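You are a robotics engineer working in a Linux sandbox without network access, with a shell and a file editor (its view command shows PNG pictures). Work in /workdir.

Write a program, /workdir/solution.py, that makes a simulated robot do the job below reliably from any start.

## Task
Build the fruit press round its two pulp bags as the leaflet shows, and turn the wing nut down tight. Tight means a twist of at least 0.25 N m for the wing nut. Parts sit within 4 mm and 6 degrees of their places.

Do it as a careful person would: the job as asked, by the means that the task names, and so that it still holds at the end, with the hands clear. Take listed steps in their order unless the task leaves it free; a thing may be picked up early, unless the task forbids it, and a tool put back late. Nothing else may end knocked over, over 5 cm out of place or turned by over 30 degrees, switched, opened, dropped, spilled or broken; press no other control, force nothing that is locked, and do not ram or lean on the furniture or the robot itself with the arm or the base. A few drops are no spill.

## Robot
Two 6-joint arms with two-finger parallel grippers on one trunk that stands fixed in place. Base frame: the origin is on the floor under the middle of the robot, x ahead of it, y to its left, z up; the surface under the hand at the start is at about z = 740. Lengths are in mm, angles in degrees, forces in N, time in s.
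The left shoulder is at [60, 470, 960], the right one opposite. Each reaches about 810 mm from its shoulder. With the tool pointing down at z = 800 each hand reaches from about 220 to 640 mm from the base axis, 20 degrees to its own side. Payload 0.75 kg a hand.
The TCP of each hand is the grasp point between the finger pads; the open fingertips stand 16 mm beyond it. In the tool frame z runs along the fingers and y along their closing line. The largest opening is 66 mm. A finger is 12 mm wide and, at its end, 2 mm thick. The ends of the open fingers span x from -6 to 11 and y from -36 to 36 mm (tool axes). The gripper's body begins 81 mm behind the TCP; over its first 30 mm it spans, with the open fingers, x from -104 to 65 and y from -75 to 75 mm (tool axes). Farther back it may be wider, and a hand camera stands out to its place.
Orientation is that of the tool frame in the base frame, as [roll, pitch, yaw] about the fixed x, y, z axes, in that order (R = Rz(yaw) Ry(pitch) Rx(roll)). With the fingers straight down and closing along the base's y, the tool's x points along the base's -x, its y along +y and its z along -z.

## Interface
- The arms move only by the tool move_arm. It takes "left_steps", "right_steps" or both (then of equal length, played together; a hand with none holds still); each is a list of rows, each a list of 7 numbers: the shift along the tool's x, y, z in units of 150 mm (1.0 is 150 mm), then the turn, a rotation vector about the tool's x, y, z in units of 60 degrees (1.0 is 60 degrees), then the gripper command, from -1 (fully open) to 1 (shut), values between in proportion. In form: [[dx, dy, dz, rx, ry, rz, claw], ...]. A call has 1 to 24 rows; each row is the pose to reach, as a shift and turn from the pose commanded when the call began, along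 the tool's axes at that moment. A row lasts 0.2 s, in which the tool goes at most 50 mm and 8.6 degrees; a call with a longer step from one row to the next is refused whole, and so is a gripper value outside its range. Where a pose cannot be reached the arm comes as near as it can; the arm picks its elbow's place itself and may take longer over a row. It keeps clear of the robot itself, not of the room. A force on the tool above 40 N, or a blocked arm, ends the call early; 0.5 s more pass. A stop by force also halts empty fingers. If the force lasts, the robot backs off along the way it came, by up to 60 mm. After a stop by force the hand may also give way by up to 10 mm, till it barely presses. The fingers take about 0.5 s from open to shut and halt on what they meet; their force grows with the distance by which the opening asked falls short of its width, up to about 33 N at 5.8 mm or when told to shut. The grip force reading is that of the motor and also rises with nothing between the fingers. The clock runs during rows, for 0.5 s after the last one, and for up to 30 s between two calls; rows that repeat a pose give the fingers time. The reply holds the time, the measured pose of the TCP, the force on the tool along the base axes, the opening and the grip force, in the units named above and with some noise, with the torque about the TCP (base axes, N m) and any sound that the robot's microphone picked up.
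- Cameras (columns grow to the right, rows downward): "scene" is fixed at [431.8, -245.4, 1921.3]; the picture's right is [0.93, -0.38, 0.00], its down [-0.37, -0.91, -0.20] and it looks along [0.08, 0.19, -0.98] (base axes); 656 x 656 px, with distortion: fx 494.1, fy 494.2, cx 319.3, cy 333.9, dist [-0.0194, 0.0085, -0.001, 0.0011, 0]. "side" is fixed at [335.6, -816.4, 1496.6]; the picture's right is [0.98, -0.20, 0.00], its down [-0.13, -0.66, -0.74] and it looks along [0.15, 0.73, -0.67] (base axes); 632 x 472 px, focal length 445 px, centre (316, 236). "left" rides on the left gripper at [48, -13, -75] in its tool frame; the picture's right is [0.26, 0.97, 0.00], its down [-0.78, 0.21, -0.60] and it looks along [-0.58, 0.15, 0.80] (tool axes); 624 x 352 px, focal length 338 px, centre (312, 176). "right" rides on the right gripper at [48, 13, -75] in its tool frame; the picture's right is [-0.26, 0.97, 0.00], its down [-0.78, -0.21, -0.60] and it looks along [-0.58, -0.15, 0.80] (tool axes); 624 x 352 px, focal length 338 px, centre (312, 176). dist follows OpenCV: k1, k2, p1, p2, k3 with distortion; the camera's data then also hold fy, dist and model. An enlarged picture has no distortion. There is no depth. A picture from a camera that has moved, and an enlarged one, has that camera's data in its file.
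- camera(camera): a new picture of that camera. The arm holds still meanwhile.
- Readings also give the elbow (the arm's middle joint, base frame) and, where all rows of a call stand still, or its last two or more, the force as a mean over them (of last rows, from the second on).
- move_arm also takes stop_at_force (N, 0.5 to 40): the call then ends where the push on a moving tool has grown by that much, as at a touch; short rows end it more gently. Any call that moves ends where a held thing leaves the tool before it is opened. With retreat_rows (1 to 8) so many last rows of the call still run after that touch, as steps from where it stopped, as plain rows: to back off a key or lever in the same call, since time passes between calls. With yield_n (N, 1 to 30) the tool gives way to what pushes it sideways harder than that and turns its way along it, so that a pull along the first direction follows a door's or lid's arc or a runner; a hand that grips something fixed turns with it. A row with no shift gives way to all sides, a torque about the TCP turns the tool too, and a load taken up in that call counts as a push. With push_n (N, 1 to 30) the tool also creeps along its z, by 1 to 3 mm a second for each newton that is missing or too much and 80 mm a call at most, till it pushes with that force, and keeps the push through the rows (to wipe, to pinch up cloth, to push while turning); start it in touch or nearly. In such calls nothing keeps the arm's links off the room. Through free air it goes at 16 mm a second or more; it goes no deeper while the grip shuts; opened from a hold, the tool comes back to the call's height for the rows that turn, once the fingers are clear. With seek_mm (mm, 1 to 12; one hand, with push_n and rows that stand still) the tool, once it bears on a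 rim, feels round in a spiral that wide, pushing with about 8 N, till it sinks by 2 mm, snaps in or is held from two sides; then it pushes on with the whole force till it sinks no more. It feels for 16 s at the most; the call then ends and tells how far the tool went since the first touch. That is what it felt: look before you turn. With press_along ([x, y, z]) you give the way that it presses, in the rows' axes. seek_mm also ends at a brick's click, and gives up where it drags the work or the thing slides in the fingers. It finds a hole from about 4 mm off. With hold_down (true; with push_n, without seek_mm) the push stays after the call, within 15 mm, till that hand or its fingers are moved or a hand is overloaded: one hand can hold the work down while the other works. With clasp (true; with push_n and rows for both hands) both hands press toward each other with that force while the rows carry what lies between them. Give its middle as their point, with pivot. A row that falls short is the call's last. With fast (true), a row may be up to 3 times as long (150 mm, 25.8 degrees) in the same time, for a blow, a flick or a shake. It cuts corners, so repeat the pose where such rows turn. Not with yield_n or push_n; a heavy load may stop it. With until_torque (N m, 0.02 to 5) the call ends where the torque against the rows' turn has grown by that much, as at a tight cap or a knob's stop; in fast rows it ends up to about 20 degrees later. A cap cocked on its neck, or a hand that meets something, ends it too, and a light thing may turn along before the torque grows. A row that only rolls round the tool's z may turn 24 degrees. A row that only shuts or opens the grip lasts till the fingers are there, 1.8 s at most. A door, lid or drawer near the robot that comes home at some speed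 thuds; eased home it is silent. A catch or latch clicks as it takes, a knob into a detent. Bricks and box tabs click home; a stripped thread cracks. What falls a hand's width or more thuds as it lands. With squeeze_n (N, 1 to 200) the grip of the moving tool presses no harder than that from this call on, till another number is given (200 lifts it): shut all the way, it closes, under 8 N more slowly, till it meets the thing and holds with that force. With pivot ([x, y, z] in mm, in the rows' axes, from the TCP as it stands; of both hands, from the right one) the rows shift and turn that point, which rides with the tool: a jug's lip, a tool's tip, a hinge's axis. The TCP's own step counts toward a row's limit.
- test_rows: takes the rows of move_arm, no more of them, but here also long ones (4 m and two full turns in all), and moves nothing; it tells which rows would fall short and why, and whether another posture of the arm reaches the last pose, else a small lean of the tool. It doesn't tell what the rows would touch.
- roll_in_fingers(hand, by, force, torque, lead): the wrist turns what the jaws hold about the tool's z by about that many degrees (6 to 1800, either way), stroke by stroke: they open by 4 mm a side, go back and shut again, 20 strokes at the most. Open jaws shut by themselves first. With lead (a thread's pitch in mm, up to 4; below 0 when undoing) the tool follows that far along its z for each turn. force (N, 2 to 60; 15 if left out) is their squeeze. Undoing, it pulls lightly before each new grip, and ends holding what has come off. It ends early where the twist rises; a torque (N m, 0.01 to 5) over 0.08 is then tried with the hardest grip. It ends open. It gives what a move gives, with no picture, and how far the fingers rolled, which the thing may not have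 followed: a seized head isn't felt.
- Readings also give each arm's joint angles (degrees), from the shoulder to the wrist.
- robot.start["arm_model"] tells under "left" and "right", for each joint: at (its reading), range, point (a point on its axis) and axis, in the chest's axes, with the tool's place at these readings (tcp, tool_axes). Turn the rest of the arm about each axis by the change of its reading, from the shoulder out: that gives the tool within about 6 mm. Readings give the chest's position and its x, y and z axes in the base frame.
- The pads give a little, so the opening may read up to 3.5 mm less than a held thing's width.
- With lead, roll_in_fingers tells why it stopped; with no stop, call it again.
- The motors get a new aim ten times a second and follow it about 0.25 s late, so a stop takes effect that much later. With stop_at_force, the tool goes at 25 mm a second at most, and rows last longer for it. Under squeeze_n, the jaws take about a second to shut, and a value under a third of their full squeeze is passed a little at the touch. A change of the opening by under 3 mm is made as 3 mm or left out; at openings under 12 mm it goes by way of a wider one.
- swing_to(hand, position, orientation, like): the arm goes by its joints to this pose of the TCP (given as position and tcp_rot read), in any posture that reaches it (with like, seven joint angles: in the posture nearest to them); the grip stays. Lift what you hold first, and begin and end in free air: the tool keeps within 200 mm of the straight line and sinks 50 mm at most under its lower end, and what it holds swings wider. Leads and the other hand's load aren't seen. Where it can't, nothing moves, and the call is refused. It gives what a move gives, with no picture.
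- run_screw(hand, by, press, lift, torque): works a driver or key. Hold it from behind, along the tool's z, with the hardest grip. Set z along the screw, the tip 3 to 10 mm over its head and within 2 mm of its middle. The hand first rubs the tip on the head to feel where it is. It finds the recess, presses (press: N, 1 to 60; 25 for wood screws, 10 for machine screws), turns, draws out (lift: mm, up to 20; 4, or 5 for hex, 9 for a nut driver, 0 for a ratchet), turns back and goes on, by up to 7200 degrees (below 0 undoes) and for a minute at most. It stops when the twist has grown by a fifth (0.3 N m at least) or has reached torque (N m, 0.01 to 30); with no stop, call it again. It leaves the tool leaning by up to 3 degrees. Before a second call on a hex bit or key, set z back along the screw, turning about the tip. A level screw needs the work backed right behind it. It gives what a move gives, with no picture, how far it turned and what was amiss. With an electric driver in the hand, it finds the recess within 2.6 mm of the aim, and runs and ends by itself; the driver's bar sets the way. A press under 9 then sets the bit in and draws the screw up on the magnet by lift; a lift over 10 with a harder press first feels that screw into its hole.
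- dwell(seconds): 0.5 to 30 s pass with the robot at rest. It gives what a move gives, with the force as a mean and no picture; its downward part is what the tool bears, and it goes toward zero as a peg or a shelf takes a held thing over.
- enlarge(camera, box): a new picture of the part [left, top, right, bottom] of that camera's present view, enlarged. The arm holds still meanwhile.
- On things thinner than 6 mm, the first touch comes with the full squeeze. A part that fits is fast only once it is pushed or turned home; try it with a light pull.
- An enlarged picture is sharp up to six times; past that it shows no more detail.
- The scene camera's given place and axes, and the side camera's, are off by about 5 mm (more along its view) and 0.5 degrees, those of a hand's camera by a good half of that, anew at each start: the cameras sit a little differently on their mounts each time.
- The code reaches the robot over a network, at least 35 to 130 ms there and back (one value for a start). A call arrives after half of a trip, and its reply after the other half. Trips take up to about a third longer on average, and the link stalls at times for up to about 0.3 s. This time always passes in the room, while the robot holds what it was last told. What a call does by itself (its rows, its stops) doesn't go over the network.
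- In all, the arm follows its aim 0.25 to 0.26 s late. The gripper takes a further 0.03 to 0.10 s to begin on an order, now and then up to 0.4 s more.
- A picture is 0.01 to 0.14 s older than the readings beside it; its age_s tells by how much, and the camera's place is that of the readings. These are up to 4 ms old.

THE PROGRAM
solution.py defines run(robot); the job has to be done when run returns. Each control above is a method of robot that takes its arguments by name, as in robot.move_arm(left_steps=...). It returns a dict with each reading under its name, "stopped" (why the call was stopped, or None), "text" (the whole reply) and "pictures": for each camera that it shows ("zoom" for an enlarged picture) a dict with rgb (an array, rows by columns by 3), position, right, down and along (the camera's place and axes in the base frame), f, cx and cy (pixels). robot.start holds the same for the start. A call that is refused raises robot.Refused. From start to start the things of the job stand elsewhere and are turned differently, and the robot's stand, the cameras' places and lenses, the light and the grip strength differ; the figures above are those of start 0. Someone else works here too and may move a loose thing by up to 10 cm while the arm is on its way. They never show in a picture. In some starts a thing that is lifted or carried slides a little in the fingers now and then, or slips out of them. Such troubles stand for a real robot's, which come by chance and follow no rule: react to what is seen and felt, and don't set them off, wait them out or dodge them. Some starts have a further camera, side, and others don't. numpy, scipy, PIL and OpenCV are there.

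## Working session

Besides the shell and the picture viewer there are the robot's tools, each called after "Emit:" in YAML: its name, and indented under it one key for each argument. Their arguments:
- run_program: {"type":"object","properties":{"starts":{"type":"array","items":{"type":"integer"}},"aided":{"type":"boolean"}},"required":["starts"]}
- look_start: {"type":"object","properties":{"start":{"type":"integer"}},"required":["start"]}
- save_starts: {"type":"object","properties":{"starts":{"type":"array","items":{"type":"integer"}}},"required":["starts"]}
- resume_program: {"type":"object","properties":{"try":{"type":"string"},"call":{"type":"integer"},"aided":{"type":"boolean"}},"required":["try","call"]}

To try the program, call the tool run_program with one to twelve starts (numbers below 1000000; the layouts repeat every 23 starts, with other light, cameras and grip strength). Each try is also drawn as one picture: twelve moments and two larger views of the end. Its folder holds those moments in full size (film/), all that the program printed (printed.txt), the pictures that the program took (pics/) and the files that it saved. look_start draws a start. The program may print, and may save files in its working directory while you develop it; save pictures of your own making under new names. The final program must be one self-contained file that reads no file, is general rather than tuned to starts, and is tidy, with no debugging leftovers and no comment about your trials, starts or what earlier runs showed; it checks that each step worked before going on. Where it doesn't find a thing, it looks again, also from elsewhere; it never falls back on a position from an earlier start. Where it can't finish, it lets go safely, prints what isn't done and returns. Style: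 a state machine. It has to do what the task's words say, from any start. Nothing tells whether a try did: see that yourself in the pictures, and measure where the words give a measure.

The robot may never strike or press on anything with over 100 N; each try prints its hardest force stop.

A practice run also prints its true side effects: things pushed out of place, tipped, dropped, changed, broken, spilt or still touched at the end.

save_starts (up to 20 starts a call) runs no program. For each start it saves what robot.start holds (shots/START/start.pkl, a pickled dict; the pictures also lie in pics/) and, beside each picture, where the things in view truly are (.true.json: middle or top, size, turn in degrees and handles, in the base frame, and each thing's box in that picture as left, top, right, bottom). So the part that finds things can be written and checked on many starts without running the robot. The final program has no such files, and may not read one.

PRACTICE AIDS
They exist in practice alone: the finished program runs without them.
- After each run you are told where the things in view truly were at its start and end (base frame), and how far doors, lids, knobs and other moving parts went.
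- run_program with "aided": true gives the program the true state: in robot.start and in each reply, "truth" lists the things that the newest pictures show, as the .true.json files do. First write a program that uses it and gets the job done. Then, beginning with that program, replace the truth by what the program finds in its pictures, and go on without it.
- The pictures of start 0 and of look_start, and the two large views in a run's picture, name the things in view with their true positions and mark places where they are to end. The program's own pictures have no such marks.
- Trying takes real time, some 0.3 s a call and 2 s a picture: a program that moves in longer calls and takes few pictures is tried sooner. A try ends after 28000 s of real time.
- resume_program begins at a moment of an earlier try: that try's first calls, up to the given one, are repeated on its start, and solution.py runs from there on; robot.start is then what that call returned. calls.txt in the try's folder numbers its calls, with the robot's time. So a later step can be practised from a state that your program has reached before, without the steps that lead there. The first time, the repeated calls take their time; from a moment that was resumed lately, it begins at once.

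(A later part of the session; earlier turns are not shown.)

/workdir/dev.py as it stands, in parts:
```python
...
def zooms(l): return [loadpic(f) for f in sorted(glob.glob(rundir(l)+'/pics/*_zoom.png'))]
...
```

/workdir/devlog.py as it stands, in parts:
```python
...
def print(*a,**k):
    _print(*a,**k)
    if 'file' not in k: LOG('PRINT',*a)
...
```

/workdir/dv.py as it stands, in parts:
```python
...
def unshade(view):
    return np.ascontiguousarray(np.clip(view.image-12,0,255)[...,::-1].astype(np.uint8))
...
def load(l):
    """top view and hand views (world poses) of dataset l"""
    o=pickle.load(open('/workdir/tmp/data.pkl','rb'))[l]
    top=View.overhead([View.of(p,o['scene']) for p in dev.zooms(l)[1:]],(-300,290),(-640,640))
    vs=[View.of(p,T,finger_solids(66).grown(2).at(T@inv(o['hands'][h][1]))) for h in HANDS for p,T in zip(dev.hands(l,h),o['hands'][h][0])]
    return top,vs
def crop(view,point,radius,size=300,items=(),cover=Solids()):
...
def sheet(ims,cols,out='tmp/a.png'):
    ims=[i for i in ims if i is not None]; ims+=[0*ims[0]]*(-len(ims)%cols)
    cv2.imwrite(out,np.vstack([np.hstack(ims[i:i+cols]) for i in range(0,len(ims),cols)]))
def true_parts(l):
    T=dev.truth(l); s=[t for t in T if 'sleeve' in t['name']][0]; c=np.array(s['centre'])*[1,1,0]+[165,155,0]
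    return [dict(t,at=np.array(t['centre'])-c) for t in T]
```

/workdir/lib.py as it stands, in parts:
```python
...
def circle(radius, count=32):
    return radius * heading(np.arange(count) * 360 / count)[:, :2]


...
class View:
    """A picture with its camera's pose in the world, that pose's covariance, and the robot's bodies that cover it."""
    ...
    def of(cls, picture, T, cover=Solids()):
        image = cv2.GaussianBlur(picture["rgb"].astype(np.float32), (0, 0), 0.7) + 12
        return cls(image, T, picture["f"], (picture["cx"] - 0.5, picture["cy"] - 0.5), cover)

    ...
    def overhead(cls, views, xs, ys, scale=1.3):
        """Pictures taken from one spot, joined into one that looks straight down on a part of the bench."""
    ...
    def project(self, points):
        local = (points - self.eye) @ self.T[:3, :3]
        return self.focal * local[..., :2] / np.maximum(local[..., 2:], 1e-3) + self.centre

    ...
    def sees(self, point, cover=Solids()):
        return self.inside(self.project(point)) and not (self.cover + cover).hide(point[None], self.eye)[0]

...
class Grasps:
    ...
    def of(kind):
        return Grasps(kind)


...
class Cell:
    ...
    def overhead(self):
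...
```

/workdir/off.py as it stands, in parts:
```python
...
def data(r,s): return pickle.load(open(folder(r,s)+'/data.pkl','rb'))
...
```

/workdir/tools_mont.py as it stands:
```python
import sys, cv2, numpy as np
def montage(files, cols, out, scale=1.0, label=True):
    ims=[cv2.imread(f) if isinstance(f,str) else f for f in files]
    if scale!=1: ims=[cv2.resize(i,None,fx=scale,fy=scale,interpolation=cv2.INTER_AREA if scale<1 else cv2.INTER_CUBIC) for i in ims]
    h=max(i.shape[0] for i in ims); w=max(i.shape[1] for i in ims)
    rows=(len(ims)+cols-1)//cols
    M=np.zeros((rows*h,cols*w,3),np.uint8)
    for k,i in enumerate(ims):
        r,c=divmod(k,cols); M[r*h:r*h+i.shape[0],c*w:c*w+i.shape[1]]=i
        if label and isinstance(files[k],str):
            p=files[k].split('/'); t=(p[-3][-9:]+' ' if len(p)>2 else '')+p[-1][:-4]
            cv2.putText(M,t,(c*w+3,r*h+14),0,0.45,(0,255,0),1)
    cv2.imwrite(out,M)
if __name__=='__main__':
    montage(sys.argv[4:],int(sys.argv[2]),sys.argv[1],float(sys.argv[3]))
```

View /workdir/tmp/a.png

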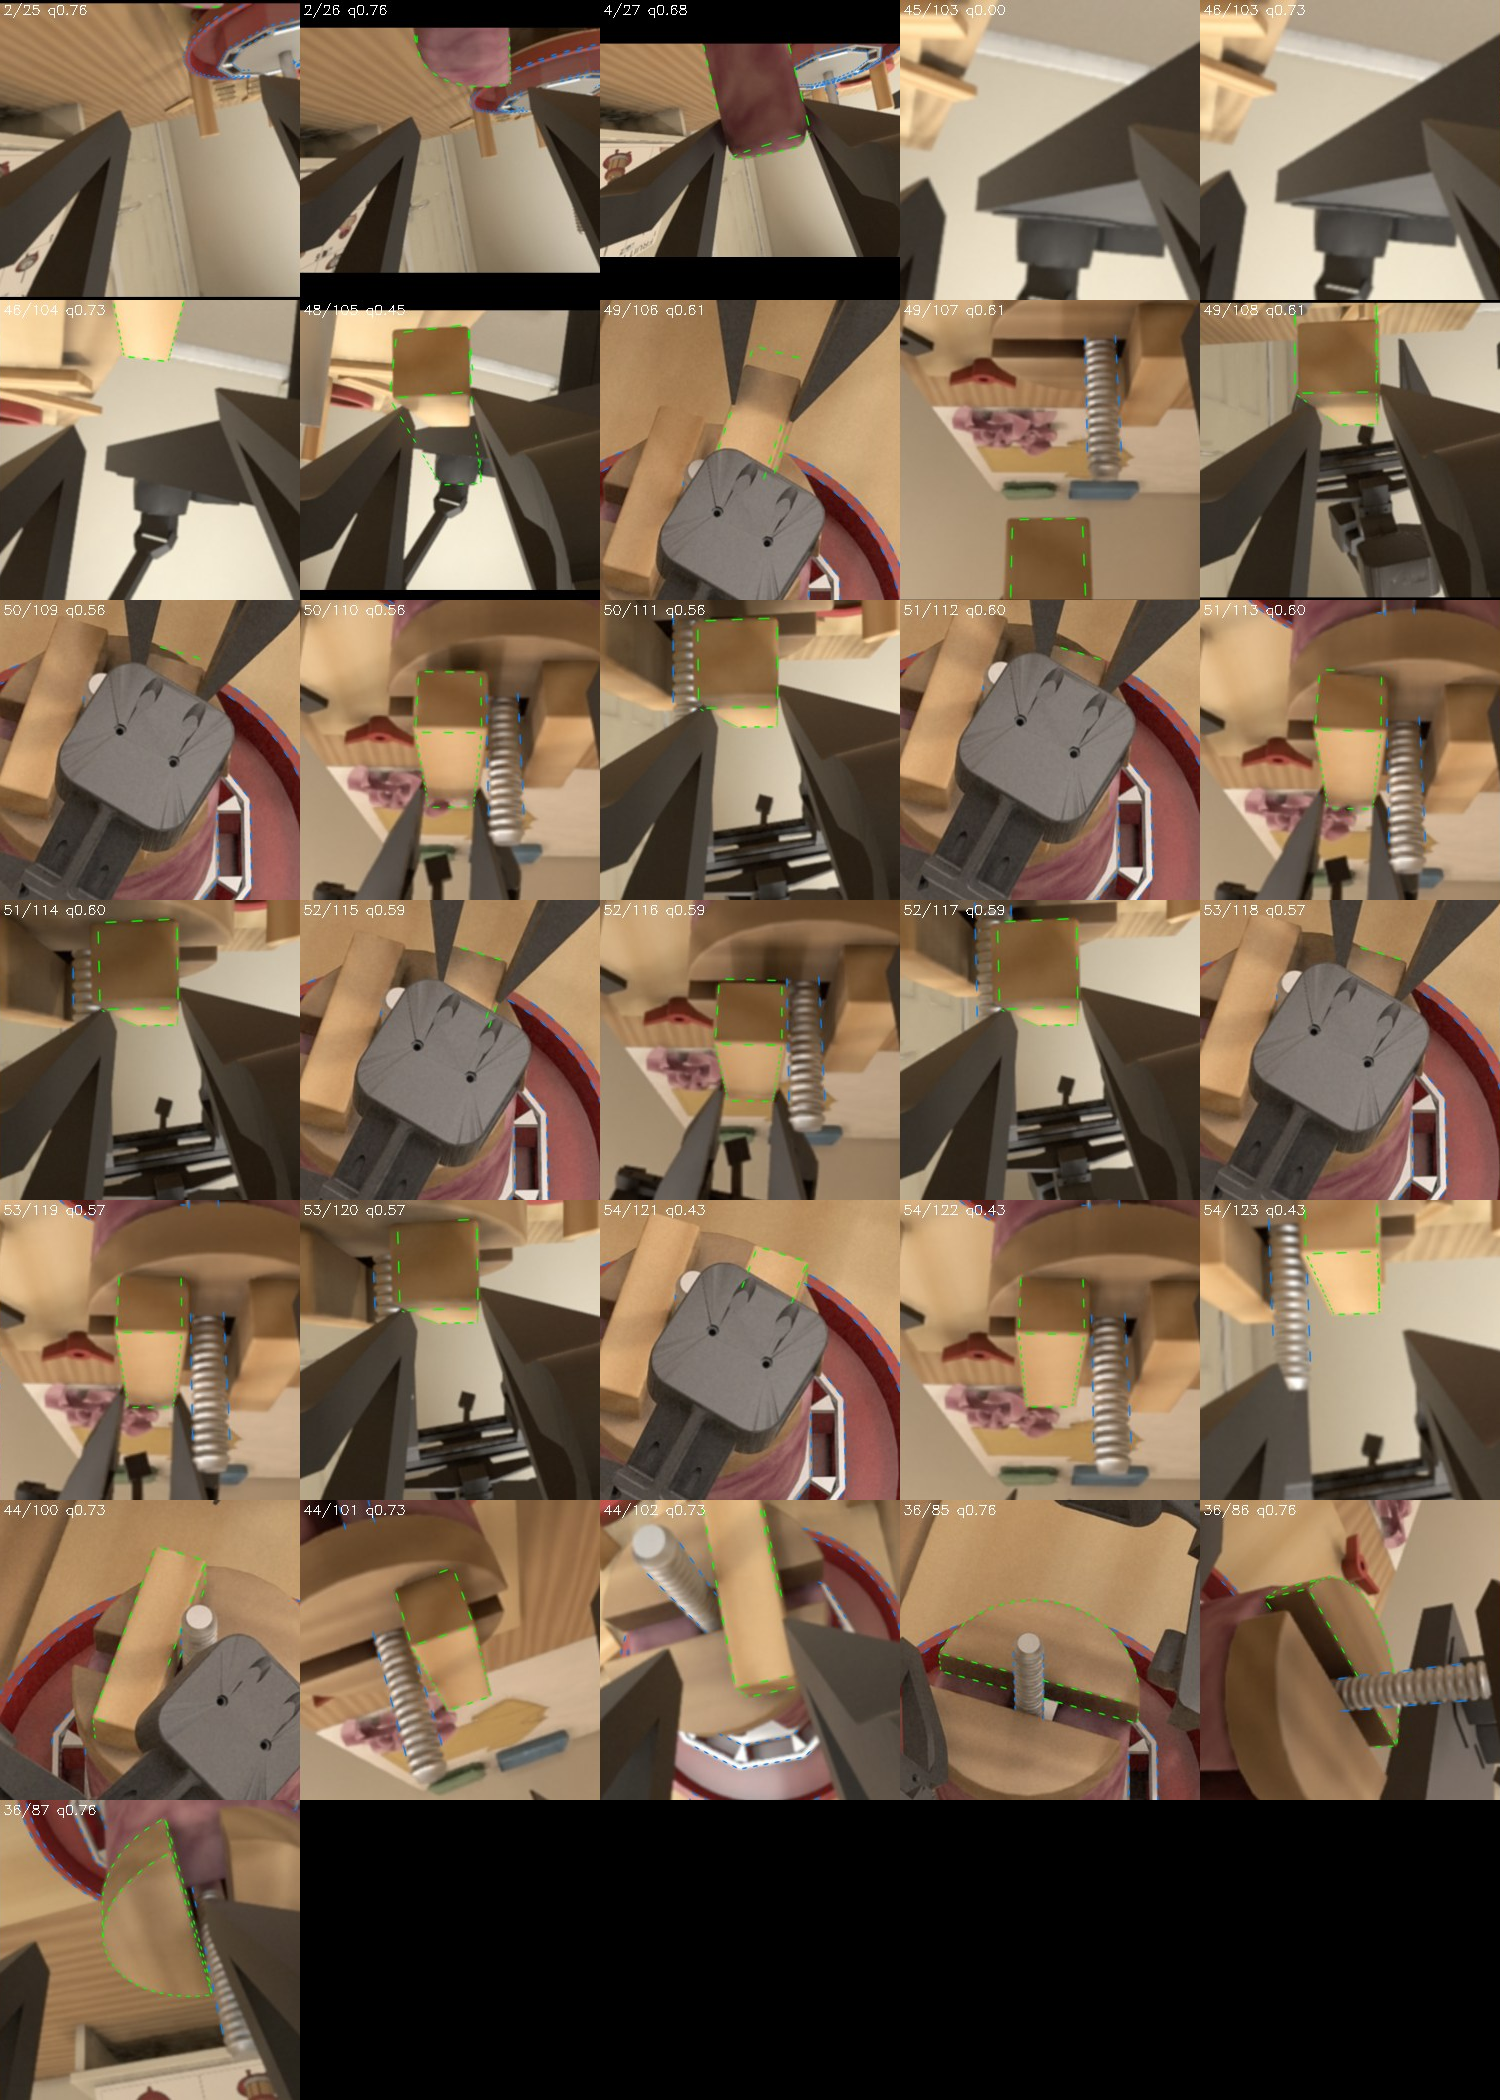

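```bash
cd /workdir && f(){ W=${W:-200} ./lg 18 $1 $2 $3 | grep "PICK\|PUT\|HAND_OV\|genexpr\|measure_load\|PRINT\|jaws . 0 \|inspect\|STOPPED\|fit.* take\|survey" | sed -E 's/ views \[[0-9,]*\]//; s/ in\[\[.*//' | awk '!/genexpr/ || (++n%2==0)'; }; echo 11; f 11 150 340; echo 20;  W=200 ./lg 18 20 57 90 | grep -v "cam \|pan q"
```

```text
11
209s c150 fit19 measure_load bag q0.70 d [-0.1 -0.2 0.4 -0.3 -0.9 -0.3] at [-32.6 0.7 886.9]
213s c155 fit20 inspect bag q0.63 d [-2 2.1 1 -0.7 -0.3 -1.6] at [-33.2 2.1 862 ]
213s c155 PICK board take board[-4 -444 760] right w42 pad[-1 18 5] dir[0.81,0.19,-0.55] q[-8 34 135 -24 -46 38] way[-57 -13 39] score 11.9 skew 0
222s c159 fit21 take board q0.52 d [1.4 0 1.7 0.6 -1.2 -0.6] at [-3 -444.3 762 ]
224s c161 fit22 take board q0.50 d [0.6 0.1 1.1 0.4 0.3 -0.5] at [-3.8 -444.2 761.4]
224s c161 PRINT PICK: the board is not where it was
237s c166 PRINT SURVEY: the right arm did not get where it was sent
308s c223 survey hoo[-125,250,762]q73 nut[-161,-408,765]q75 pla[-196,-246,759]q66 boa[-10,-326,764]q66 boa[-4,-444,760]q62 blo[-112,-157,765]q76 blo[-67,-273,765]q74 sle[-165,-156,792]q61 sta[92,289,8
308s c223 PICK board take board[-10 -326 764] right w40 pad[-2 26 7] dir[0.04,-0.63,-0.77] q[32 51 72 -33 80 136] way[-3 44 54] score 9.7 skew 0
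323s c227 fit23 take board q0.61 d [-0.5 1 0.8 -0.9 2.8 0.2] at [-10.2 -324.8 764.9]
325s c229 fit24 take board q0.69 d [-0.5 1.1 0.7 -0.8 3.2 0.1] at [-10.2 -324.7 764.9]
329s c232 jaws r 0 -> 0.0 force 22.5
329s c232 PRINT PICK: the board is not in the right hand
396s c289 survey hoo[-125,250,762]q76 nut[-161,-408,765]q74 pla[-196,-247,758]q63 boa[-39,-370,763]q66 boa[-4,-445,758]q55 blo[-112,-157,765]q77 blo[-67,-272,765]q69 sle[-165,-155,792]q59 sta[-100,138
396s c289 PICK board take board[-39 -370 763] right w40 pad[-2 24 5] dir[-0.48,-0.41,-0.77] q[18 61 52 -13 104 158] way[0 0 70] score 10.5 skew 0
414s c293 fit25 take board q0.48 d [-0.7 -0.1 0.8 -0.4 0.2 -0.8] at [-39.5 -369.9 764.2]
416s c295 fit26 take board q0.60 d [-0.4 0.1 1.3 0.2 0.3 -0.6] at [-39.2 -369.6 764.7]
421s c299 jaws r 0 -> 39.6 force 32.9
423s c301 fit28 <genexpr> board q0.80 d [0.3 0.3 -1.6 0.6 -0.1 2.2] at [-40.3 -367 840.7]
423s c301 PUT board put [0 30 915] drop 1 q[57 49 43 -34 68 61]
438s c310 fit29 measure_load board q0.81 d [-0.3 -0.4 0.1 0.6 -0.1 -0.5] at [-64.9 51.8 948.7]
440s c314 fit30 measure_load board q0.81 d [0.2 0.1 0.3 -0.1 -0.2 -0 ] at [1 30.3 932.3]
444s c320 fit31 measure_load board q0.82 d [-0.2 -0 -0.3 -0 0.9 0.1] at [0.4 29.3 916.6]
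449s c325 fit32 inspect board q0.84 d [0.2 -1.1 1.7 -0.2 -0.4 -0.2] at [0.2 29.1 916.7]
449s c325 PICK board take board[-4 -445 758] right w40 pad[-2 -24 5] dir[-0.29,0.49,-0.82] q[-11 56 62 26 87 164] way[20 -34 58] score 10.5 skew 0
460s c330 fit33 take board q0.73 d [0.5 0.2 4.2 1 -1.5 -0.1] at [-3.6 -444.6 762.1]
462s c332 fit34 take board q0.77 d [0.9 -0.1 4.8 0.4 -2 -0.2] at [-3.2 -444.9 762.7]
465s c334 jaws r 0 -> 36.3 force 33.3
467s c336 fit36 <genexpr> board q0.67 d [-1.7 -0.1 3.4 -5.1 -5.8 -7.8] at [-3.4 -447.1 837.8]
467s c336 HAND_OVER board pass take board[-190 24 1000] left w40 pad[-2 24 -5] dir[0.96,-0.26,0.03] q[84 30 103 -108 77 37] way[-58 39 1] score -2.7 skew 0
471s c337 STOPPED move_arm stopped in row 16 (right hand): the held thing left the tool; the commanded pose is now the measured one [[-0.03,0.0,0.08],[0.01,-0.02,0.03]]
471s c337 PRINT HAND_OVER: the right arm stopped: stopped in row 16 (right hand): the held thing left the tool; the commanded pose is now the measured one
471s c337 PRINT RECOVER: the board is not in the right hand
20
73s c58 swing r [0 -60 122 0 112 0] 1 err [-6.7 -0.4 0.7 1 -0.6 -6.3]
73s c58 survey hoo[-125,250,762]q65 bag[73,-355,796]q64 bag[105,-180,796]q72 nut[-230,-309,760]q75 pla[-83,-327,758]q77 boa[-10,-325,763]q70 boa[-10,-195,764]q69 blo[-89,-418,764]q72 blo[-193,-85,765]
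73s c58 cal left [-0.1 -0 -0 0.9 1.4 1.1] [-0 -0.4 0.8 0.1 0.1 0.1]
73s c58 cal right [0.3 0.1 0.2 -3.6 0.4 -2.2] [0.7 2.9 2.2 -0.1 0.2 0.2]
73s c58 CHOOSE bag 
73s c58 PICK bag take bag[105 -180 796] right w39 pad[0 0 31] dir[0.47,0.62,-0.64] q[19 54 61 58 31 -70] way[0 0 70] score 7.2 skew 0
87s c59 jaws r 49 -> 49.0 force 0.1
91s c60 swing r [19 48 59 48 36 -59] 1 err [0.2 -0.1 -0.3 -0 0 -0.1]
92s c61 glide r 5mm miss [0.3 -0.9 -1 ] F [5 2 0] open 49.0
92s c62 fit1 take bag q0.00 views [25] d [0 -0 -0 0 0 0] at [104.7 -179.9 796 ]
94s c63 glide r 31mm miss [-0.7 1.9 3.7] F [2 1 3] open 49.0
94s c64 fit2 take bag q0.79 views [25,26] d [1.1 -0.2 -0.3 1.3 -0.3 1.4] at [105.9 -180 795.7]
95s c65 glide r 35mm miss [2.2 2 4.6] F [-9 -4 3] open 49.0
96s c66 glide r 7mm miss [-1.5 1.1 -0.8] F [-2 0 -1] open 49.0
98s c67 glide r 2mm miss [-0.7 1 0.7] F [-7 -2 1] open 49.0
99s c68 jaws r 0 -> 39.0 force 32.6
101s c69 glide r 72mm miss [-0.6 -0.8 1.6] F [2 1 -7] open 39.0
101s c70 fit3 <genexpr> bag q0.73 views [27] d [-2.7 1.8 1.5 0.6 1.1 -1.4] at [105.7 -179.6 869.1]
101s c70 fit4 <genexpr> bag q0.75 views [27] d [-2 0.6 1.6 0.9 1 -1.5] at [105.7 -179.5 869.1]
101s c70 CARRY bag 
101s c70 HAND_OVER bag pass take bag[-181 56 920] left w35 pad[-2 -24 -31] dir[-0.01,-0.9,-0.44] q[26 18 120 88 53 79] way[13 51 47] score 1.8 skew 0
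106s c71 swing r [40 52 78 122 74 -105] 2 err [0.2 -0.5 0.1 0 0.3 -0.2]
107s c72 glide r 4mm miss [1 0.3 3.1] F [-4 -4 1] open 39.0
108s c73 jaws l 45 -> 45.0 force 0.0
114s c74 swing l [18 11 119 78 60 87] 1 err [-0 0.3 -0.3 -0 0.4 -0.4]
115s c75 glide l 8mm miss [0.1 -0.1 4.6] F [-0 0 -5] open 45.0
115s c76 fit5 take bag q0.70 views [28] d [0.4 0.9 -0.6 -1.7 1.5 0.2] at [-179.3 57.1 922.6]
116s c77 glide l 40mm miss [0.1 -0.4 -0.6] F [0 -1 3] open 45.0
116s c78 fit6 take bag q0.66 views [28,29] d [3.8 4.6 2.5 -0.3 -1.1 1.6] at [-176 60.8 925.6]
118s c79 glide l 29mm miss [-0.2 -0.7 1.4] F [1 1 2] open 45.0
120s c80 jaws l 0 -> 32.0 force 32.7
121s c81 STOPPED move_arm stopped in row 2 (left hand): the held thing left the tool; the commanded pose is now the measured one [[0.09,-0.07,0.1],[0.08,-0.01,0.05]]
121s c81 PRINT HAND_OVER: the right arm stopped: stopped in row 2 (left hand): the held thing left the tool; the commanded pose is now the measured one
121s c81 RECOVER bag 
122s c82 jaws r 49 -> 49.0 force 0.1
125s c83 glide r 94mm miss [-0.7 -1.1 0.6] F [6 4 -5] open 49.0
125s c83 CARRY bag 
125s c83 PUT bag put [31 0 861] drop 28 q[23 54 39 69 66 -86] in[[10.0,32.0,10.0],[21.0,64.0,20.0]] back[-0 66 24] score 3.4
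135s c85 swing l [16 54 37 68 74 -86] 3 err [0.4 -1 -0.2 0.9 0.1 0.3]
136s c86 jaws r 66 -> 66.0 force 0.0
144s c88 swing r [53 35 67 107 -35 74] 2 err [0.1 -0.7 1.3 -1.3 0.1 1.3]
144s c89 glide r 5mm miss [-0.8 -2.6 -1.7] F [-7 -9 0] open 66.0
146s c90 glide l 8mm miss [1.3 -2.6 18.3] F [-6 0 0] open 0.0
146s c90 PRINT PUT: the bag is not in the left hand
146s c90 RECOVER bag 
146s c90 SURVEY bag 
```

```bash
cd /workdir && f(){ W=${W:-200} ./lg 18 $1 $2 $3 | grep "PICK\|PUT\|HAND_OV\|genexpr\|measure_load\|PRINT\|jaws . 0 \|inspect\|STOPPED\|fit.* take" | sed -E 's/ views \[[0-9,]*\]//; s/ in\[\[.*//; s/the force on the tool passed.*//' | awk '!/genexpr/ || (++n%2==0)'; }; for s in 1 10 16 19; do echo == $s; f $s 57 500 | grep -v "measure_load\|STOPPED"; done
```

```text
== 1
69s c57 PICK bag take bag[-30 -476 760] right w20 pad[-13 41 -26] dir[0.5,0.81,-0.3] q[-27 53 97 83 74 -57] way[-35 -57 21] score -0.2 skew 0
85s c61 fit1 take bag q0.72 d [1.6 -0.4 -0 1.5 0.9 -0.1] at [-28.9 -476.8 759.5]
86s c63 fit2 take bag q0.71 d [2.2 -0.5 -0.1 1.9 1.2 -0 ] at [-28.3 -476.8 759.4]
88s c64 PRINT PICK: the right arm stopped: stopped in row 5 (right hand): 
154s c118 PICK bag take bag[-30 -476 759] right w20 pad[-13 41 -26] dir[0.51,0.8,-0.3] q[-27 53 98 84 74 -58] way[-36 -56 21] score -4.6 skew 0
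170s c122 fit3 take bag q0.69 d [2.5 -0.3 0.9 1.5 0.8 0.2] at [-27.8 -476.7 759.7]
171s c124 fit4 take bag q0.72 d [2.8 -0.2 0.8 1.7 1.1 0.2] at [-27.4 -476.6 759.6]
175s c126 PRINT PICK: the right arm stopped: stopped in row 4 (right hand): 
248s c183 PICK bag take bag[-31 -476 759] right w20 pad[-13 41 -26] dir[0.51,0.81,-0.3] q[-27 53 98 83 74 -56] way[-36 -57 21] score -10.1 skew 0
264s c187 fit5 take bag q0.67 d [2.2 -0.5 0.4 1.4 0.6 0.5] at [-28.6 -476.5 759.7]
266s c189 fit6 take bag q0.68 d [2.8 -0.5 0.3 1.5 0.8 0.4] at [-28.1 -476.5 759.6]
268s c190 PRINT PICK: the right arm stopped: stopped in row 7 (right hand): 
336s c246 PICK bag take bag[-31 -476 760] right w20 pad[-12 40 -27] dir[0.19,0.94,-0.27] q[-27 61 79 66 89 137] way[-13 -66 19] score -6.2 skew 0
355s c251 fit7 take bag q0.59 d [-1 1.4 0.7 2.6 1.2 0 ] at [-31.9 -474.6 760.4]
357s c253 fit8 take bag q0.57 d [0.3 -0 0.8 3.1 2.2 0.3] at [-30.5 -475.9 760.5]
359s c254 PRINT PICK: the right arm stopped: stopped in row 8 (right hand): 
435s c311 PICK bag take bag[107 -206 796] right w43 pad[5 -0 33] dir[0.48,0.37,-0.8] q[22 53 55 14 38 56] way[-48 -8 50] score -1.4 skew 0
450s c315 fit9 take bag q0.69 d [-0.8 0.6 0.9 -0.2 -0.7 -2.5] at [105.8 -205.4 797.1]
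452s c317 fit10 take bag q0.68 d [-1.4 0.9 1.2 -0.4 -0.9 -2.6] at [105.3 -205.2 797.4]
457s c321 jaws r 0 -> 30.7 force 31.5
457s c321 PRINT PICK: the bag is not in the right hand
459s c322 PRINT FINISH: the right arm stopped: stopped in row 3 (right hand): the held thing left the tool; the commanded pose is now the measured one
== 10
68s c58 PICK bag take bag[32 -494 759] right w20 pad[-11 38 -25] dir[0.89,-0.06,-0.45] q[-12 37 135 -10 -56 88] way[-39 -54 20] score 2.9 skew 0
84s c60 PRINT PICK: the right arm did not get where it was sent
147s c115 PICK bag take bag[31 -493 761] right w20 pad[-11 38 0] dir[0.89,-0.08,-0.46] q[-6 37 135 -2 -55 86] way[-57 28 29] score 2.7 skew 0
162s c119 fit1 take bag q0.55 d [2.2 -3.4 -1.8 1.8 -2.9 0.3] at [33.5 -496.5 758.9]
164s c121 fit2 take bag q0.59 d [1.4 -1.3 -1 0.8 -2.4 -2.2] at [32.6 -494.4 759.7]
165s c122 PRINT PICK: the right arm stopped: stopped in row 4 (right hand): 
236s c180 PICK bag take bag[31 -494 759] right w20 pad[-12 41 -26] dir[0.85,0.27,-0.45] q[-25 38 128 130 54 -73] way[-59 -19 32] score 1.4 skew 0
252s c184 fit3 take bag q0.69 d [1.2 -1.8 -0.3 2.7 -2.4 0.6] at [32.6 -496.1 758.6]
254s c186 fit4 take bag q0.71 d [2 -1.7 -0.4 2.8 -2.8 0.5] at [33.4 -496 758.6]
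256s c187 PRINT PICK: the right arm stopped: stopped in row 5 (right hand): 
323s c244 PICK bag take bag[33 -495 758] right w22 pad[-13 38 1] dir[0.72,-0.44,-0.53] q[9 35 129 -132 46 -123] way[-40 50 29] score -0.5 skew 0
342s c247 PRINT PICK: the right arm did not get where it was sent
416s c304 PICK bag take bag[63 -261 797] right w39 pad[0 0 31] dir[0.06,0.5,-0.86] q[10 43 73 34 59 -91] way[0 0 70] score 8.1 skew 0
432s c308 fit5 take bag q0.72 d [0.1 -0.3 -0.3 0.1 -0.1 0.6] at [62.7 -261.1 796.3]
433s c310 fit6 take bag q0.84 d [0.2 -0 -0.5 1.1 -0.4 0.6] at [62.8 -260.8 796 ]
436s c312 jaws r 0 -> 38.9 force 32.7
438s c314 fit8 <genexpr> bag q0.74 d [-4.5 0.9 -0.4 -0.7 1.6 1.2] at [66.4 -258.1 874.1]
438s c314 HAND_OVER bag pass take bag[-135 8 920] left w37 pad[-1 -18 -31] dir[0.19,-0.98,-0.06] q[43 36 116 139 64 48] way[-3 65 25] score 3.3 skew 0
450s c321 fit9 take bag q0.77 d [0.5 0.5 -0.7 -2.1 0.5 0.3] at [-131.1 5.8 922.8]
452s c323 fit10 take bag q0.82 d [0.7 0.4 -1.1 -2.9 0.5 0.5] at [-130.8 5.7 922.5]
457s c327 jaws l 0 -> 37.8 force 33.3
461s c331 fit12 <genexpr> bag q0.82 d [1.9 0.1 0.6 -1.1 1.1 -0.4] at [-131.6 5.2 925 ]
461s c331 PUT bag put [31 0 861] drop 28 q[29 50 47 72 62 -84]
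495s c359 fit16 inspect bag q0.66 d [-0.5 -3.6 0.7 0.5 -0.3 1.2] at [30.7 -3.6 861.7]
495s c359 PICK bag take bag[32 -495 758] right w20 pad[-12 41 -1] dir[0.85,0.28,-0.45] q[-19 38 131 138 55 103] way[-50 -41 27] score 0.1 skew 0
505s c364 fit17 take bag q0.55 d [0.1 4.8 1.8 3.3 -3.1 -2.2] at [32.3 -490.2 759.7]
507s c366 fit18 take bag q0.58 d [0.1 0.9 4.9 1.3 -0.2 3 ] at [32.4 -494 762.8]
512s c370 jaws r 0 -> 20.4 force 33.2
514s c372 fit20 <genexpr> bag q0.82 d [0.6 -1.4 -3.1 -7.3 4.4 6.8] at [25 -495.4 826.4]
514s c372 HAND_OVER bag pass take bag[-135 78 920] left w37 pad[-1 -18 20] dir[0.25,-0.96,-0.1] q[36 24 128 -45 -63 -72] way[6 69 9] score 3.5 skew 0
518s c373 PRINT HAND_OVER: the right arm stopped: stopped in row 15 (right hand): the held thing left the tool; the commanded pose is now the measured one
518s c373 PRINT RECOVER: the bag is not in the right hand
595s c430 PRINT CHOOSE: no bag is in view
== 16
72s c58 PICK bag take bag[87 -213 795] right w37 pad[-1 -18 31] dir[0.92,0.2,-0.34] q[27 39 109 29 -38 -15] way[0 0 70] score -16.0 skew 0
88s c62 fit1 take bag q0.00 d [-0 0 0 0 0 0] at [86.6 -212.6 795.4]
90s c64 fit2 take bag q0.71 d [-0.6 -0.7 1 -0.7 -0.7 -0.3] at [86 -213.3 796.5]
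94s c67 jaws r 0 -> 38.1 force 26.1
96s c69 fit4 <genexpr> bag q0.79 d [-0.5 -0.2 -1.3 0.3 3 1.2] at [85.1 -215.7 868.4]
96s c69 PUT bag put [31 0 861] drop 28 q[23 46 57 82 65 -98]
126s c97 fit8 inspect bag q0.70 d [-0.6 0.4 -0.1 0.1 -0.3 0.8] at [30.6 0.4 860.9]
126s c97 PICK bag take bag[166 -271 758] right w29 pad[-10 32 25] dir[0.69,-0.4,-0.6] q[30 65 53 121 -50 21] way[-41 13 55] score -3.1 skew 0
137s c102 fit9 take bag q0.70 d [-2.3 -0.3 1.2 -5.5 1.6 -0.9] at [164.2 -271.1 759.5]
138s c104 fit10 take bag q0.67 d [-2.2 1.3 2.6 -6.3 3.4 -1.7] at [164.3 -269.5 760.9]
138s c104 PRINT PICK: a pose is out of the right arm's reach
221s c162 PICK bag take bag[167 -271 759] right w29 pad[-10 32 24] dir[0.76,-0.34,-0.56] q[30 64 56 -66 49 24] way[-41 13 55] score -6.7 skew 0
240s c166 fit11 take bag q0.70 d [0.3 0.6 -0.2 -0.5 -0.6 -0.9] at [167.3 -270.1 759 ]
242s c168 fit12 take bag q0.75 d [0.1 0.8 -0.1 -0.6 -0.9 -1.6] at [167 -269.9 759.1]
245s c170 jaws r 0 -> 30.4 force 26.2
246s c172 fit14 <genexpr> bag q0.70 d [2.3 -1.4 -1.2 -12.4 11.4 4.6] at [157.4 -272 813.6]
246s c172 HAND_OVER bag pass take bag[-189 25 1000] left w37 pad[-1 -18 31] dir[-0.47,-0.8,0.36] q[35 48 91 111 102 66] way[44 54 -5] score 3.3 skew 0
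262s c179 fit15 take bag q0.55 d [3.1 5.7 -16.9 -2 -5.6 16.1] at [-185.6 29.7 983.1]
264s c181 fit16 take bag q0.54 d [-4.4 4 -16.3 -8.9 -13.4 10.6] at [-193.1 28 983.7]
269s c184 PRINT HAND_OVER: the left arm stopped: stopped in row 5 (left hand): the arm was blocked; the commanded pose is now the measured one
272s c186 PRINT RECOVER: the left arm stopped: stopped in row 6 (right hand): the held thing left the tool; the commanded pose is now the measured one
272s c186 HAND_OVER bag pass take bag[-189 25 1000] left w37 pad[-1 -18 31] dir[-0.56,-0.8,0.23] q[33 43 89 101 100 109] way[39 56 -16] score 3.3 skew 0
276s c188 PRINT HAND_OVER: the bag is not in the right hand
353s c244 PICK bag take bag[-161 30 782] left w44 pad[-5 -20 32] dir[-0.41,-0.7,-0.58] q[34 52 77 65 65 133] way[29 49 41] score -1.1 skew 0
373s c249 fit17 take bag q0.75 d [-1.3 -0.7 1.2 0.5 -1.9 2.6] at [-162 29.5 783.2]
375s c251 fit18 take bag q0.62 d [-2.2 1.1 0 -1.9 -0.6 4.9] at [-163 31.3 782 ]
380s c255 jaws l 0 -> 47.9 force 25.6
382s c257 fit20 <genexpr> bag q0.38 d [3.3 0.8 -1.4 1 -0.1 -2.5] at [-169.2 23.6 854.8]
382s c257 HAND_OVER bag pass take bag[-139 95 1000] right w37 pad[-1 18 31] dir[0.94,0.34,-0.08] q[77 40 82 -100 64 -16] way[-56 -36 23] score 3.2 skew 0
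396s c264 fit21 take bag q0.65 d [1.8 -6.5 -1.5 -2.4 5.9 -5 ] at [-140.9 85.7 999.9]
397s c266 fit22 take bag q0.56 d [8.7 -3.3 -3.5 -1.3 4.8 -12.1] at [-134.1 88.9 997.9]
403s c270 jaws r 0 -> 0.0 force 19.0
403s c270 PRINT HAND_OVER: the bag is not in the right hand
405s c271 PRINT FINISH: the right arm stopped: stopped in row 4 (right hand): 
== 19
67s c57 PICK bag take bag[169 -341 768] right w43 pad[5 -0 33] dir[0.52,0.59,-0.61] q[-7 52 78 83 42 -10] way[-50 -22 44] score -0.9 skew 0
87s c61 fit1 take bag q0.62 d [0 1 0.6 -3.6 1.2 -1.2] at [168.9 -340.3 768.4]
89s c63 fit2 take bag q0.62 d [1.7 0.3 -0.5 -2 0.7 -0.2] at [170.6 -341 767.3]
94s c67 jaws r 0 -> 45.3 force 19.2
96s c69 fit4 <genexpr> bag q0.72 d [3.2 4.8 3.8 16.5 -5.3 0.8] at [174.9 -338.1 839.3]
96s c69 HAND_OVER bag pass take bag[-191 89 920] left w37 pad[-1 -18 0] dir[-0.45,-0.82,-0.37] q[30 28 101 77 74 84] way[37 42 43] score 3.3 skew 0
112s c76 fit5 take bag q0.41 d [3.5 -6.2 0.4 -18.8 -2.2 -3.3] at [-186.8 80.7 918.5]
113s c78 fit6 take bag q0.36 d [2.4 -5.7 -3 -10.9 -7.2 -7.6] at [-187.8 81.2 915.1]
113s c78 PRINT HAND_OVER: the bag is not where it was
116s c80 HAND_OVER bag pass take bag[-191 89 920] left w37 pad[-1 -18 0] dir[-0.45,-0.82,-0.37] q[30 28 101 77 74 84] way[37 42 43] score 3.3 skew 0
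122s c86 fit7 take bag q0.47 d [2.1 -0.7 -2.9 -16.5 -4.1 -12.2] at [-188.4 88.5 916.5]
123s c88 fit8 take bag q0.41 d [4.4 4.6 -1.7 -9.8 -7.3 -15.2] at [-186.1 93.8 917.7]
123s c88 PRINT HAND_OVER: the bag is not where it was
126s c90 HAND_OVER bag pass take bag[-191 89 920] left w37 pad[-1 -18 0] dir[-0.45,-0.82,-0.37] q[30 28 101 77 74 84] way[37 42 43] score 3.3 skew 0
132s c96 fit9 take bag q0.42 d [5.7 -5.3 2.6 -35.1 -0.8 -0.6] at [-184.3 83 922.1]
133s c98 fit10 take bag q0.41 d [0.6 -4.3 -2 -8.7 -7.2 -14.2] at [-189.3 84 917.5]
133s c98 PRINT HAND_OVER: the bag is not where it was
148s c105 PICK bag take bag[55 -376 795] right w39 pad[0 -0 0] dir[-0.16,-0.09,-0.98] q[7 54 54 3 83 -20] way[-9 -5 69] score 8.8 skew 0
152s c109 fit11 take bag q0.32 d [6.9 16.2 -1.5 -4.2 6.5 -8.8] at [61.7 -359.9 793.5]
153s c111 fit12 take bag q0.27 d [10.7 20.3 1.2 -6.2 9.7 -3.8] at [65.6 -355.8 796.2]
153s c111 PRINT PICK: the bag is not where it was
163s c113 PRINT not done: bag,bag,board,board,block,block,plate,nut
```

```bash
cd /workdir && cat > tmp/q5.py <<'E'
from dv import *
ims=[]
for l in (1,4,7,9,10,16,19):
    top,vs=load(l)
    b=[t for t in true_parts(l) if 'bag' in t['name'] and t['at'][2]<785][0]; print(l,b['at'],b.get('size'),b.get('turn'))
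    ims.append(crop(top,b['at'],130,300))
    c=sorted([v for v in vs if v.sees(b['at'])],key=lambda v:np.linalg.norm(v.eye-b['at']))
    ims.append(crop(c[0],b['at'],90,300) if c else ims[-1]*0)
sheet(ims,4)
E
./py tmp/q5.py
```

```text
1 [ -30. -476.  760.] [99.0, 39.0, 86.0] None
4 [ 176. -315.  760.] [99.0, 39.0, 86.0] None
7 [ 175. -349.  760.] [99.0, 39.0, 86.0] None
9 [ 152. -136.  763.] [99.0, 39.0, 86.0] None
10 [  33. -493.  760.] [99.0, 39.0, 86.0] None
16 [ 166. -271.  760.] [99.0, 39.0, 86.0] None
19 [ 169. -339.  766.] [99.0, 39.0, 86.0] None
```

View /workdir/tmp/a.png

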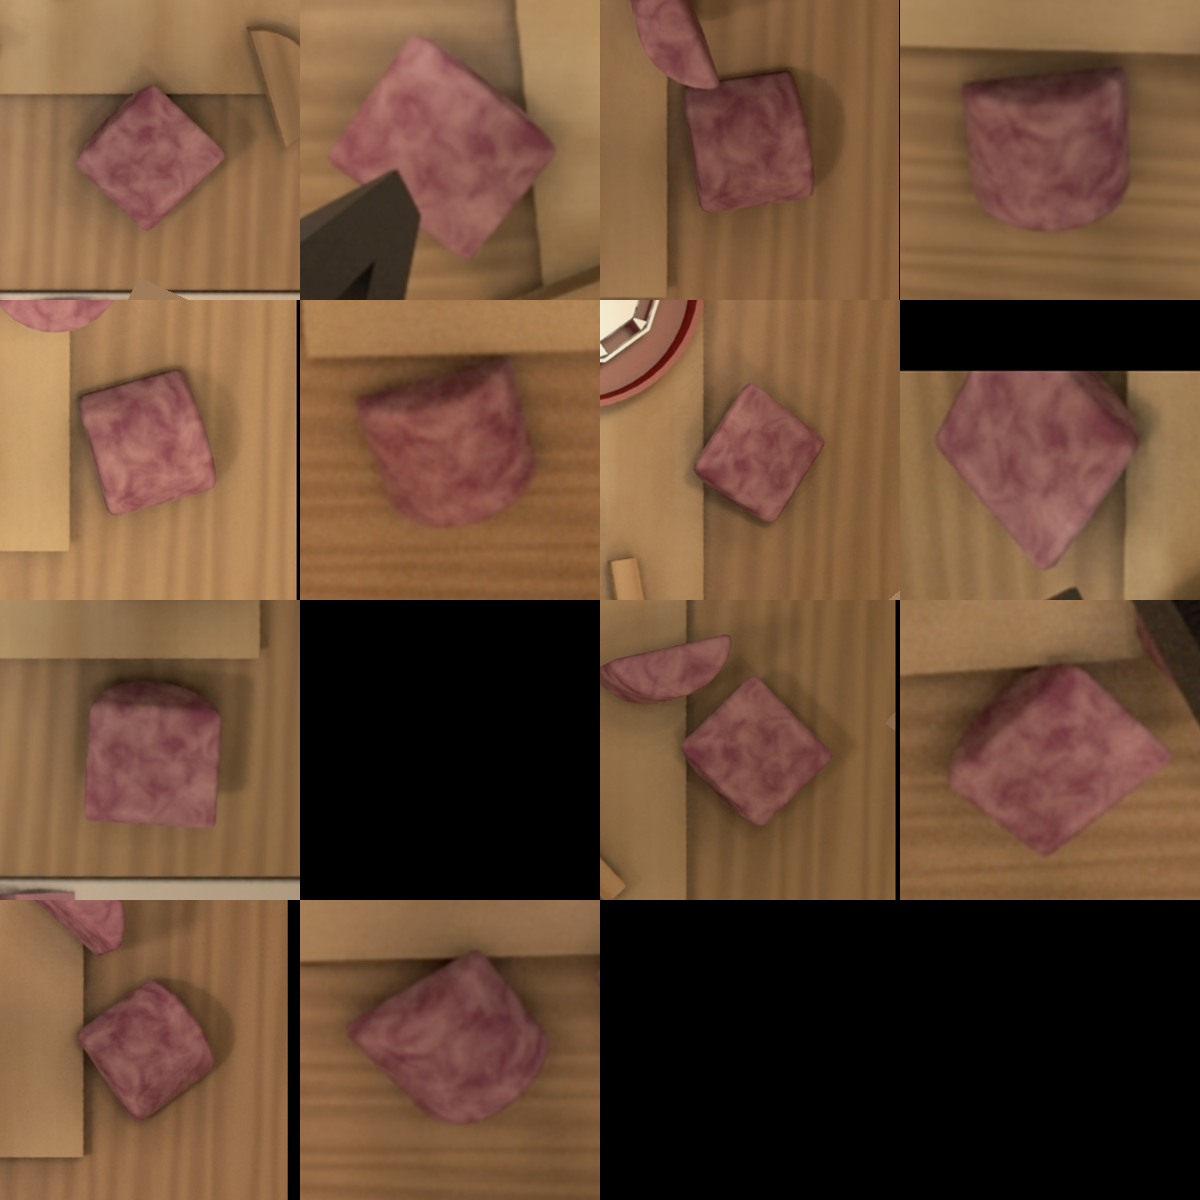

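```bash
cd /workdir && g(){ ./lg 18 $1 $2 $3 | grep "glide $4\|jaws $4" | sed -E 's/^([0-9]+)s.*(open|->) ([0-9.]+).*/\1:\3/' | tr '\n' ' '; echo; }; g 6 160 187 l; g 6 200 223 r; g 11 299 322 r; g 11 334 337 r; g 20 80 90 l; g 10 370 373 r; g 16 170 186 r; g 16 255 270 l; g 19 67 104 r; g 6 109 134 r; ./lg 18 1 62 66; ./lg 18 10 120 124; ./lg 18 1 319 323; python - <<'E'
import cv2,numpy as np
a=cv2.imread('/workdir/start0/pics/000_scene.png'); b=cv2.imread('/workdir/start0/pics/000_side.png')
b=cv2.resize(b,(b.shape[1]*656//b.shape[0],656)); cv2.imwrite('/workdir/tmp/a.png',np.hstack([a,b]))
E
```

```text
203:37.2 208:35.5 219:35.4 222:35.4 223:35.4 224:35.4 225:35.4 226:35.4 227:35.4 229:35.4 230:44.4 232:44.4 
248:39.3 250:39.3 271:39.3 273:39.3 275:39.3 276:39.3 278:44.4 280:44.4 
421:39.6 423:39.6 438:39.6 440:39.6 442:39.6 443:39.6 444:39.6 447:44.4 449:44.4 
465:36.3 467:36.3 
120:32.0 146:0.0 
512:20.4 514:19.1 
245:30.4 246:27.6 255:27.6 
380:47.9 382:42.0 386:42.0 
94:45.3 96:39.6 105:38.2 118:38.2 128:38.2 143:38.2 144:38.2 146:48.3 
136:37.4 138:37.4 155:37.4 158:37.4 160:37.4 160:37.4 162:37.4 164:37.4 166:37.4 167:42.3 169:42.3 
86s c62 glide r 21mm miss [4.3 -18.2 16.4] F [-14 -2 29] open 30.0
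86s c63 fit2 take bag q0.71 views [25,26] d [2.2 -0.5 -0.1 1.9 1.2 -0 ] at [-28.3 -476.8 759.4]
88s c64 STOPPED move_arm stopped in row 5 (right hand): the force on the tool passed its limit at 40 N (the readings are from after the stop); the commanded pose is now the measured one [[-0.03,0.01,0.04],[-0.47,0.21,-0.16]]
88s c64 PRINT PICK: the right arm stopped: stopped in row 5 (right hand): the force on the tool passed its limit at 40 N (the readings are from after the stop); the commanded pose is now the measured one
88s c64 RECOVER bag 
88s c64 SURVEY bag 
93s c65 swing r [0 -60 122 0 112 0] 1 err [0.1 -0.9 0 -1.2 -0.1 -0.7]
93s c66 pan q0.85 n281 [0 -0 -0]
164s c120 glide r 41mm miss [2.3 -1.5 -4.3] F [-2 0 5] open 30.0
164s c121 fit2 take bag q0.59 views [48,49] d [1.4 -1.3 -1 0.8 -2.4 -2.2] at [32.6 -494.4 759.7]
165s c122 STOPPED move_arm stopped in row 4 (right hand): the force on the tool passed its limit at 40 N (the readings are from after the stop); the commanded pose is now the measured one [[-0.02,-0.01,-0.01],[0.04,0.22,-0.08]]
165s c122 PRINT PICK: the right arm stopped: stopped in row 4 (right hand): the force on the tool passed its limit at 40 N (the readings are from after the stop); the commanded pose is now the measured one
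165s c122 RECOVER bag 
166s c123 jaws r 30 -> 30.0 force 0.1
168s c124 glide r 74mm miss [0.4 0.7 4.2] F [4 -0 -8] open 30.0
168s c124 SURVEY bag 
455s c319 glide r 12mm miss [-0 5.7 3 ] F [-4 -2 2] open 52.9
456s c320 glide r 14mm miss [0.6 -6.8 -2.8] F [7 4 -1] open 52.9
457s c321 jaws r 0 -> 30.7 force 31.5
457s c321 PRINT PICK: the bag is not in the right hand
457s c321 FINISH bag 
459s c322 STOPPED move_arm stopped in row 3 (right hand): the held thing left the tool; the commanded pose is now the measured one [[0.02,-0.02,0.02],[0.11,-0.19,-0.02]]
459s c322 PRINT FINISH: the right arm stopped: stopped in row 3 (right hand): the held thing left the tool; the commanded pose is now the measured one
459s c322 {'move_arm': 700,'enlarge': 83,'camera': 99}
```

View /workdir/tmp/a.png

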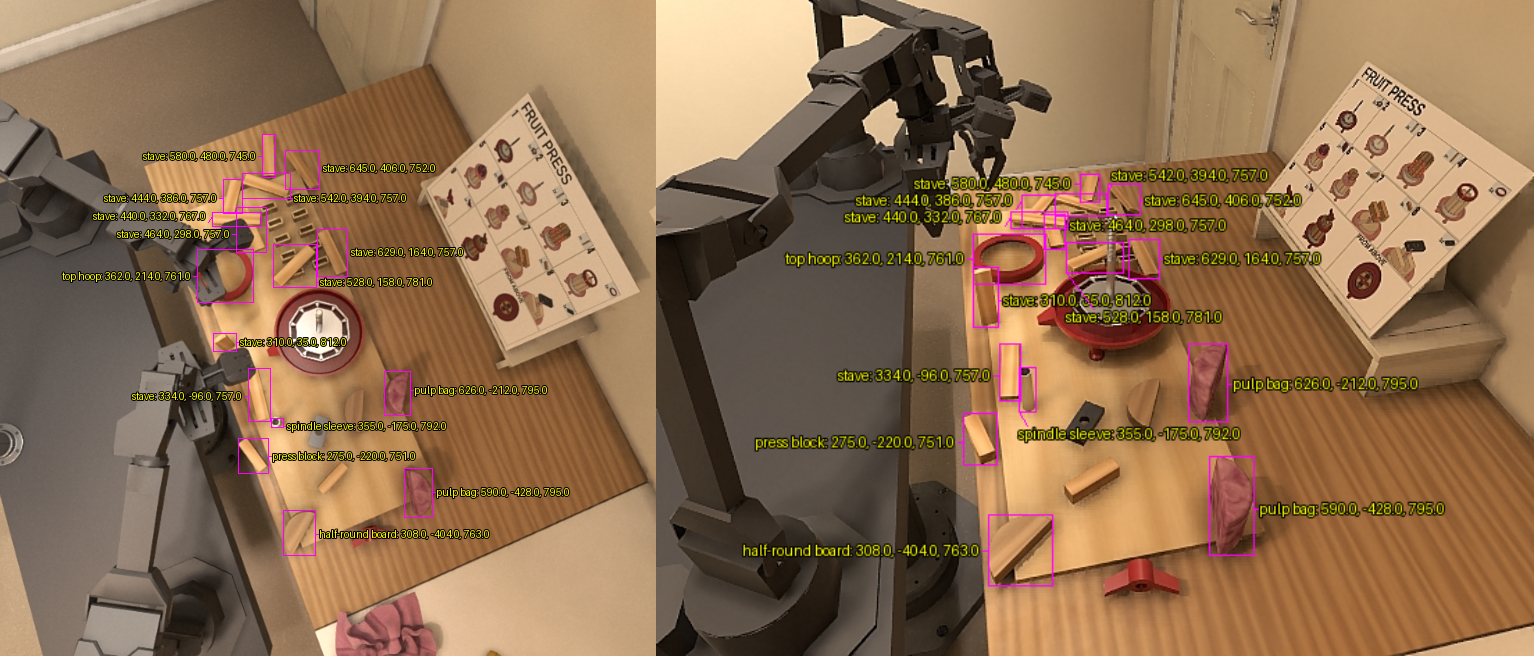

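```bash
cd /workdir && cat > tmp/q6.py <<'E'
from dv import *
d=pickle.load(open('runs/018_start10/data.pkl','rb'))['servo']
for s in d:
    if s['op']=='swing' and s['hand']=='right' and (84<s['time']<95 or 340<s['time']<355): print(s['time'],s['q0'].round())
d=pickle.load(open('runs/018_start36/data.pkl','rb'))['servo']
for s in d:
    if 500<s['time']<509: print(s['time'],s['q'].round(1),s['aim'].round(1),s['want'].round(1))
ims=[]
for l in (0,1,3,5,8,13):
    o=pickle.load(open('/workdir/tmp/data.pkl','rb'))[l]
    top=View.overhead([View.of(dev.zooms(l)[0],o['scene'])],(-500,800),(-1000,1000),0.25)
    im=unshade(top)
    for x in range(-400,800,200):
        for y in range(-800,1000,200): cv2.circle(im,tuple(top.project(np.array([x,y,740.])).astype(int).tolist()),2,(0,255,0) if (x,y)!=(0,0) else (255,0,0),-1)
    ims.append(im)
sheet(ims,3)
E
./py tmp/q6.py; grep -n "c59\|^ *59\|^ *60 " runs/018_start10/calls.txt | head -3 | cut -c1-300
```

```text
88.0 [-17.   1. 134.  -4.   1.  48.]
347.5 [  15.  -11.   91.  -33.   63. -123.]
500.6 [ 57.2  59.2  42.8 -73.3  56.8 -86.1] [ 57.1  57.6  42.2 -73.1  56.9 -86.4] [ 57.2  59.4  42.4 -73.1  56.8 -86.2]
502.1 [ 57.2  58.7  44.6 -74.5  55.7 -83.4] [ 57.   57.3  44.4 -75.1  55.6 -83.4] [ 57.2  59.   44.1 -74.5  55.9 -83.8]
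503.4 [ 57.1  60.   43.9 -76.   55.6 -82.4] [ 57.2  60.5  44.4 -76.3  55.3 -81.3] [ 57.2  60.3  44.5 -75.7  55.5 -81.7]
504.6 [ 57.2  60.3  43.8 -76.6  55.7 -82.3] [ 57.3  60.9  44.8 -76.6  55.2 -80.7] [ 57.2  60.8  44.6 -76.1  55.4 -81. ]
506.0 [ 57.2  60.6  43.3 -76.9  55.7 -82.3] [ 57.1  61.4  44.9 -76.5  55.1 -80.1] [ 57.2  61.2  44.7 -76.4  55.3 -80.4]
508.0 [ 61.5  54.   45.8 -74.2  60.7 -86.2] [ 61.4  52.1  46.3 -74.1  60.7 -86.4] [ 61.4  53.7  46.1 -74.   60.5 -86. ]
59:59 80.4 s move_arm
60:60 83.7 s move_arm
```

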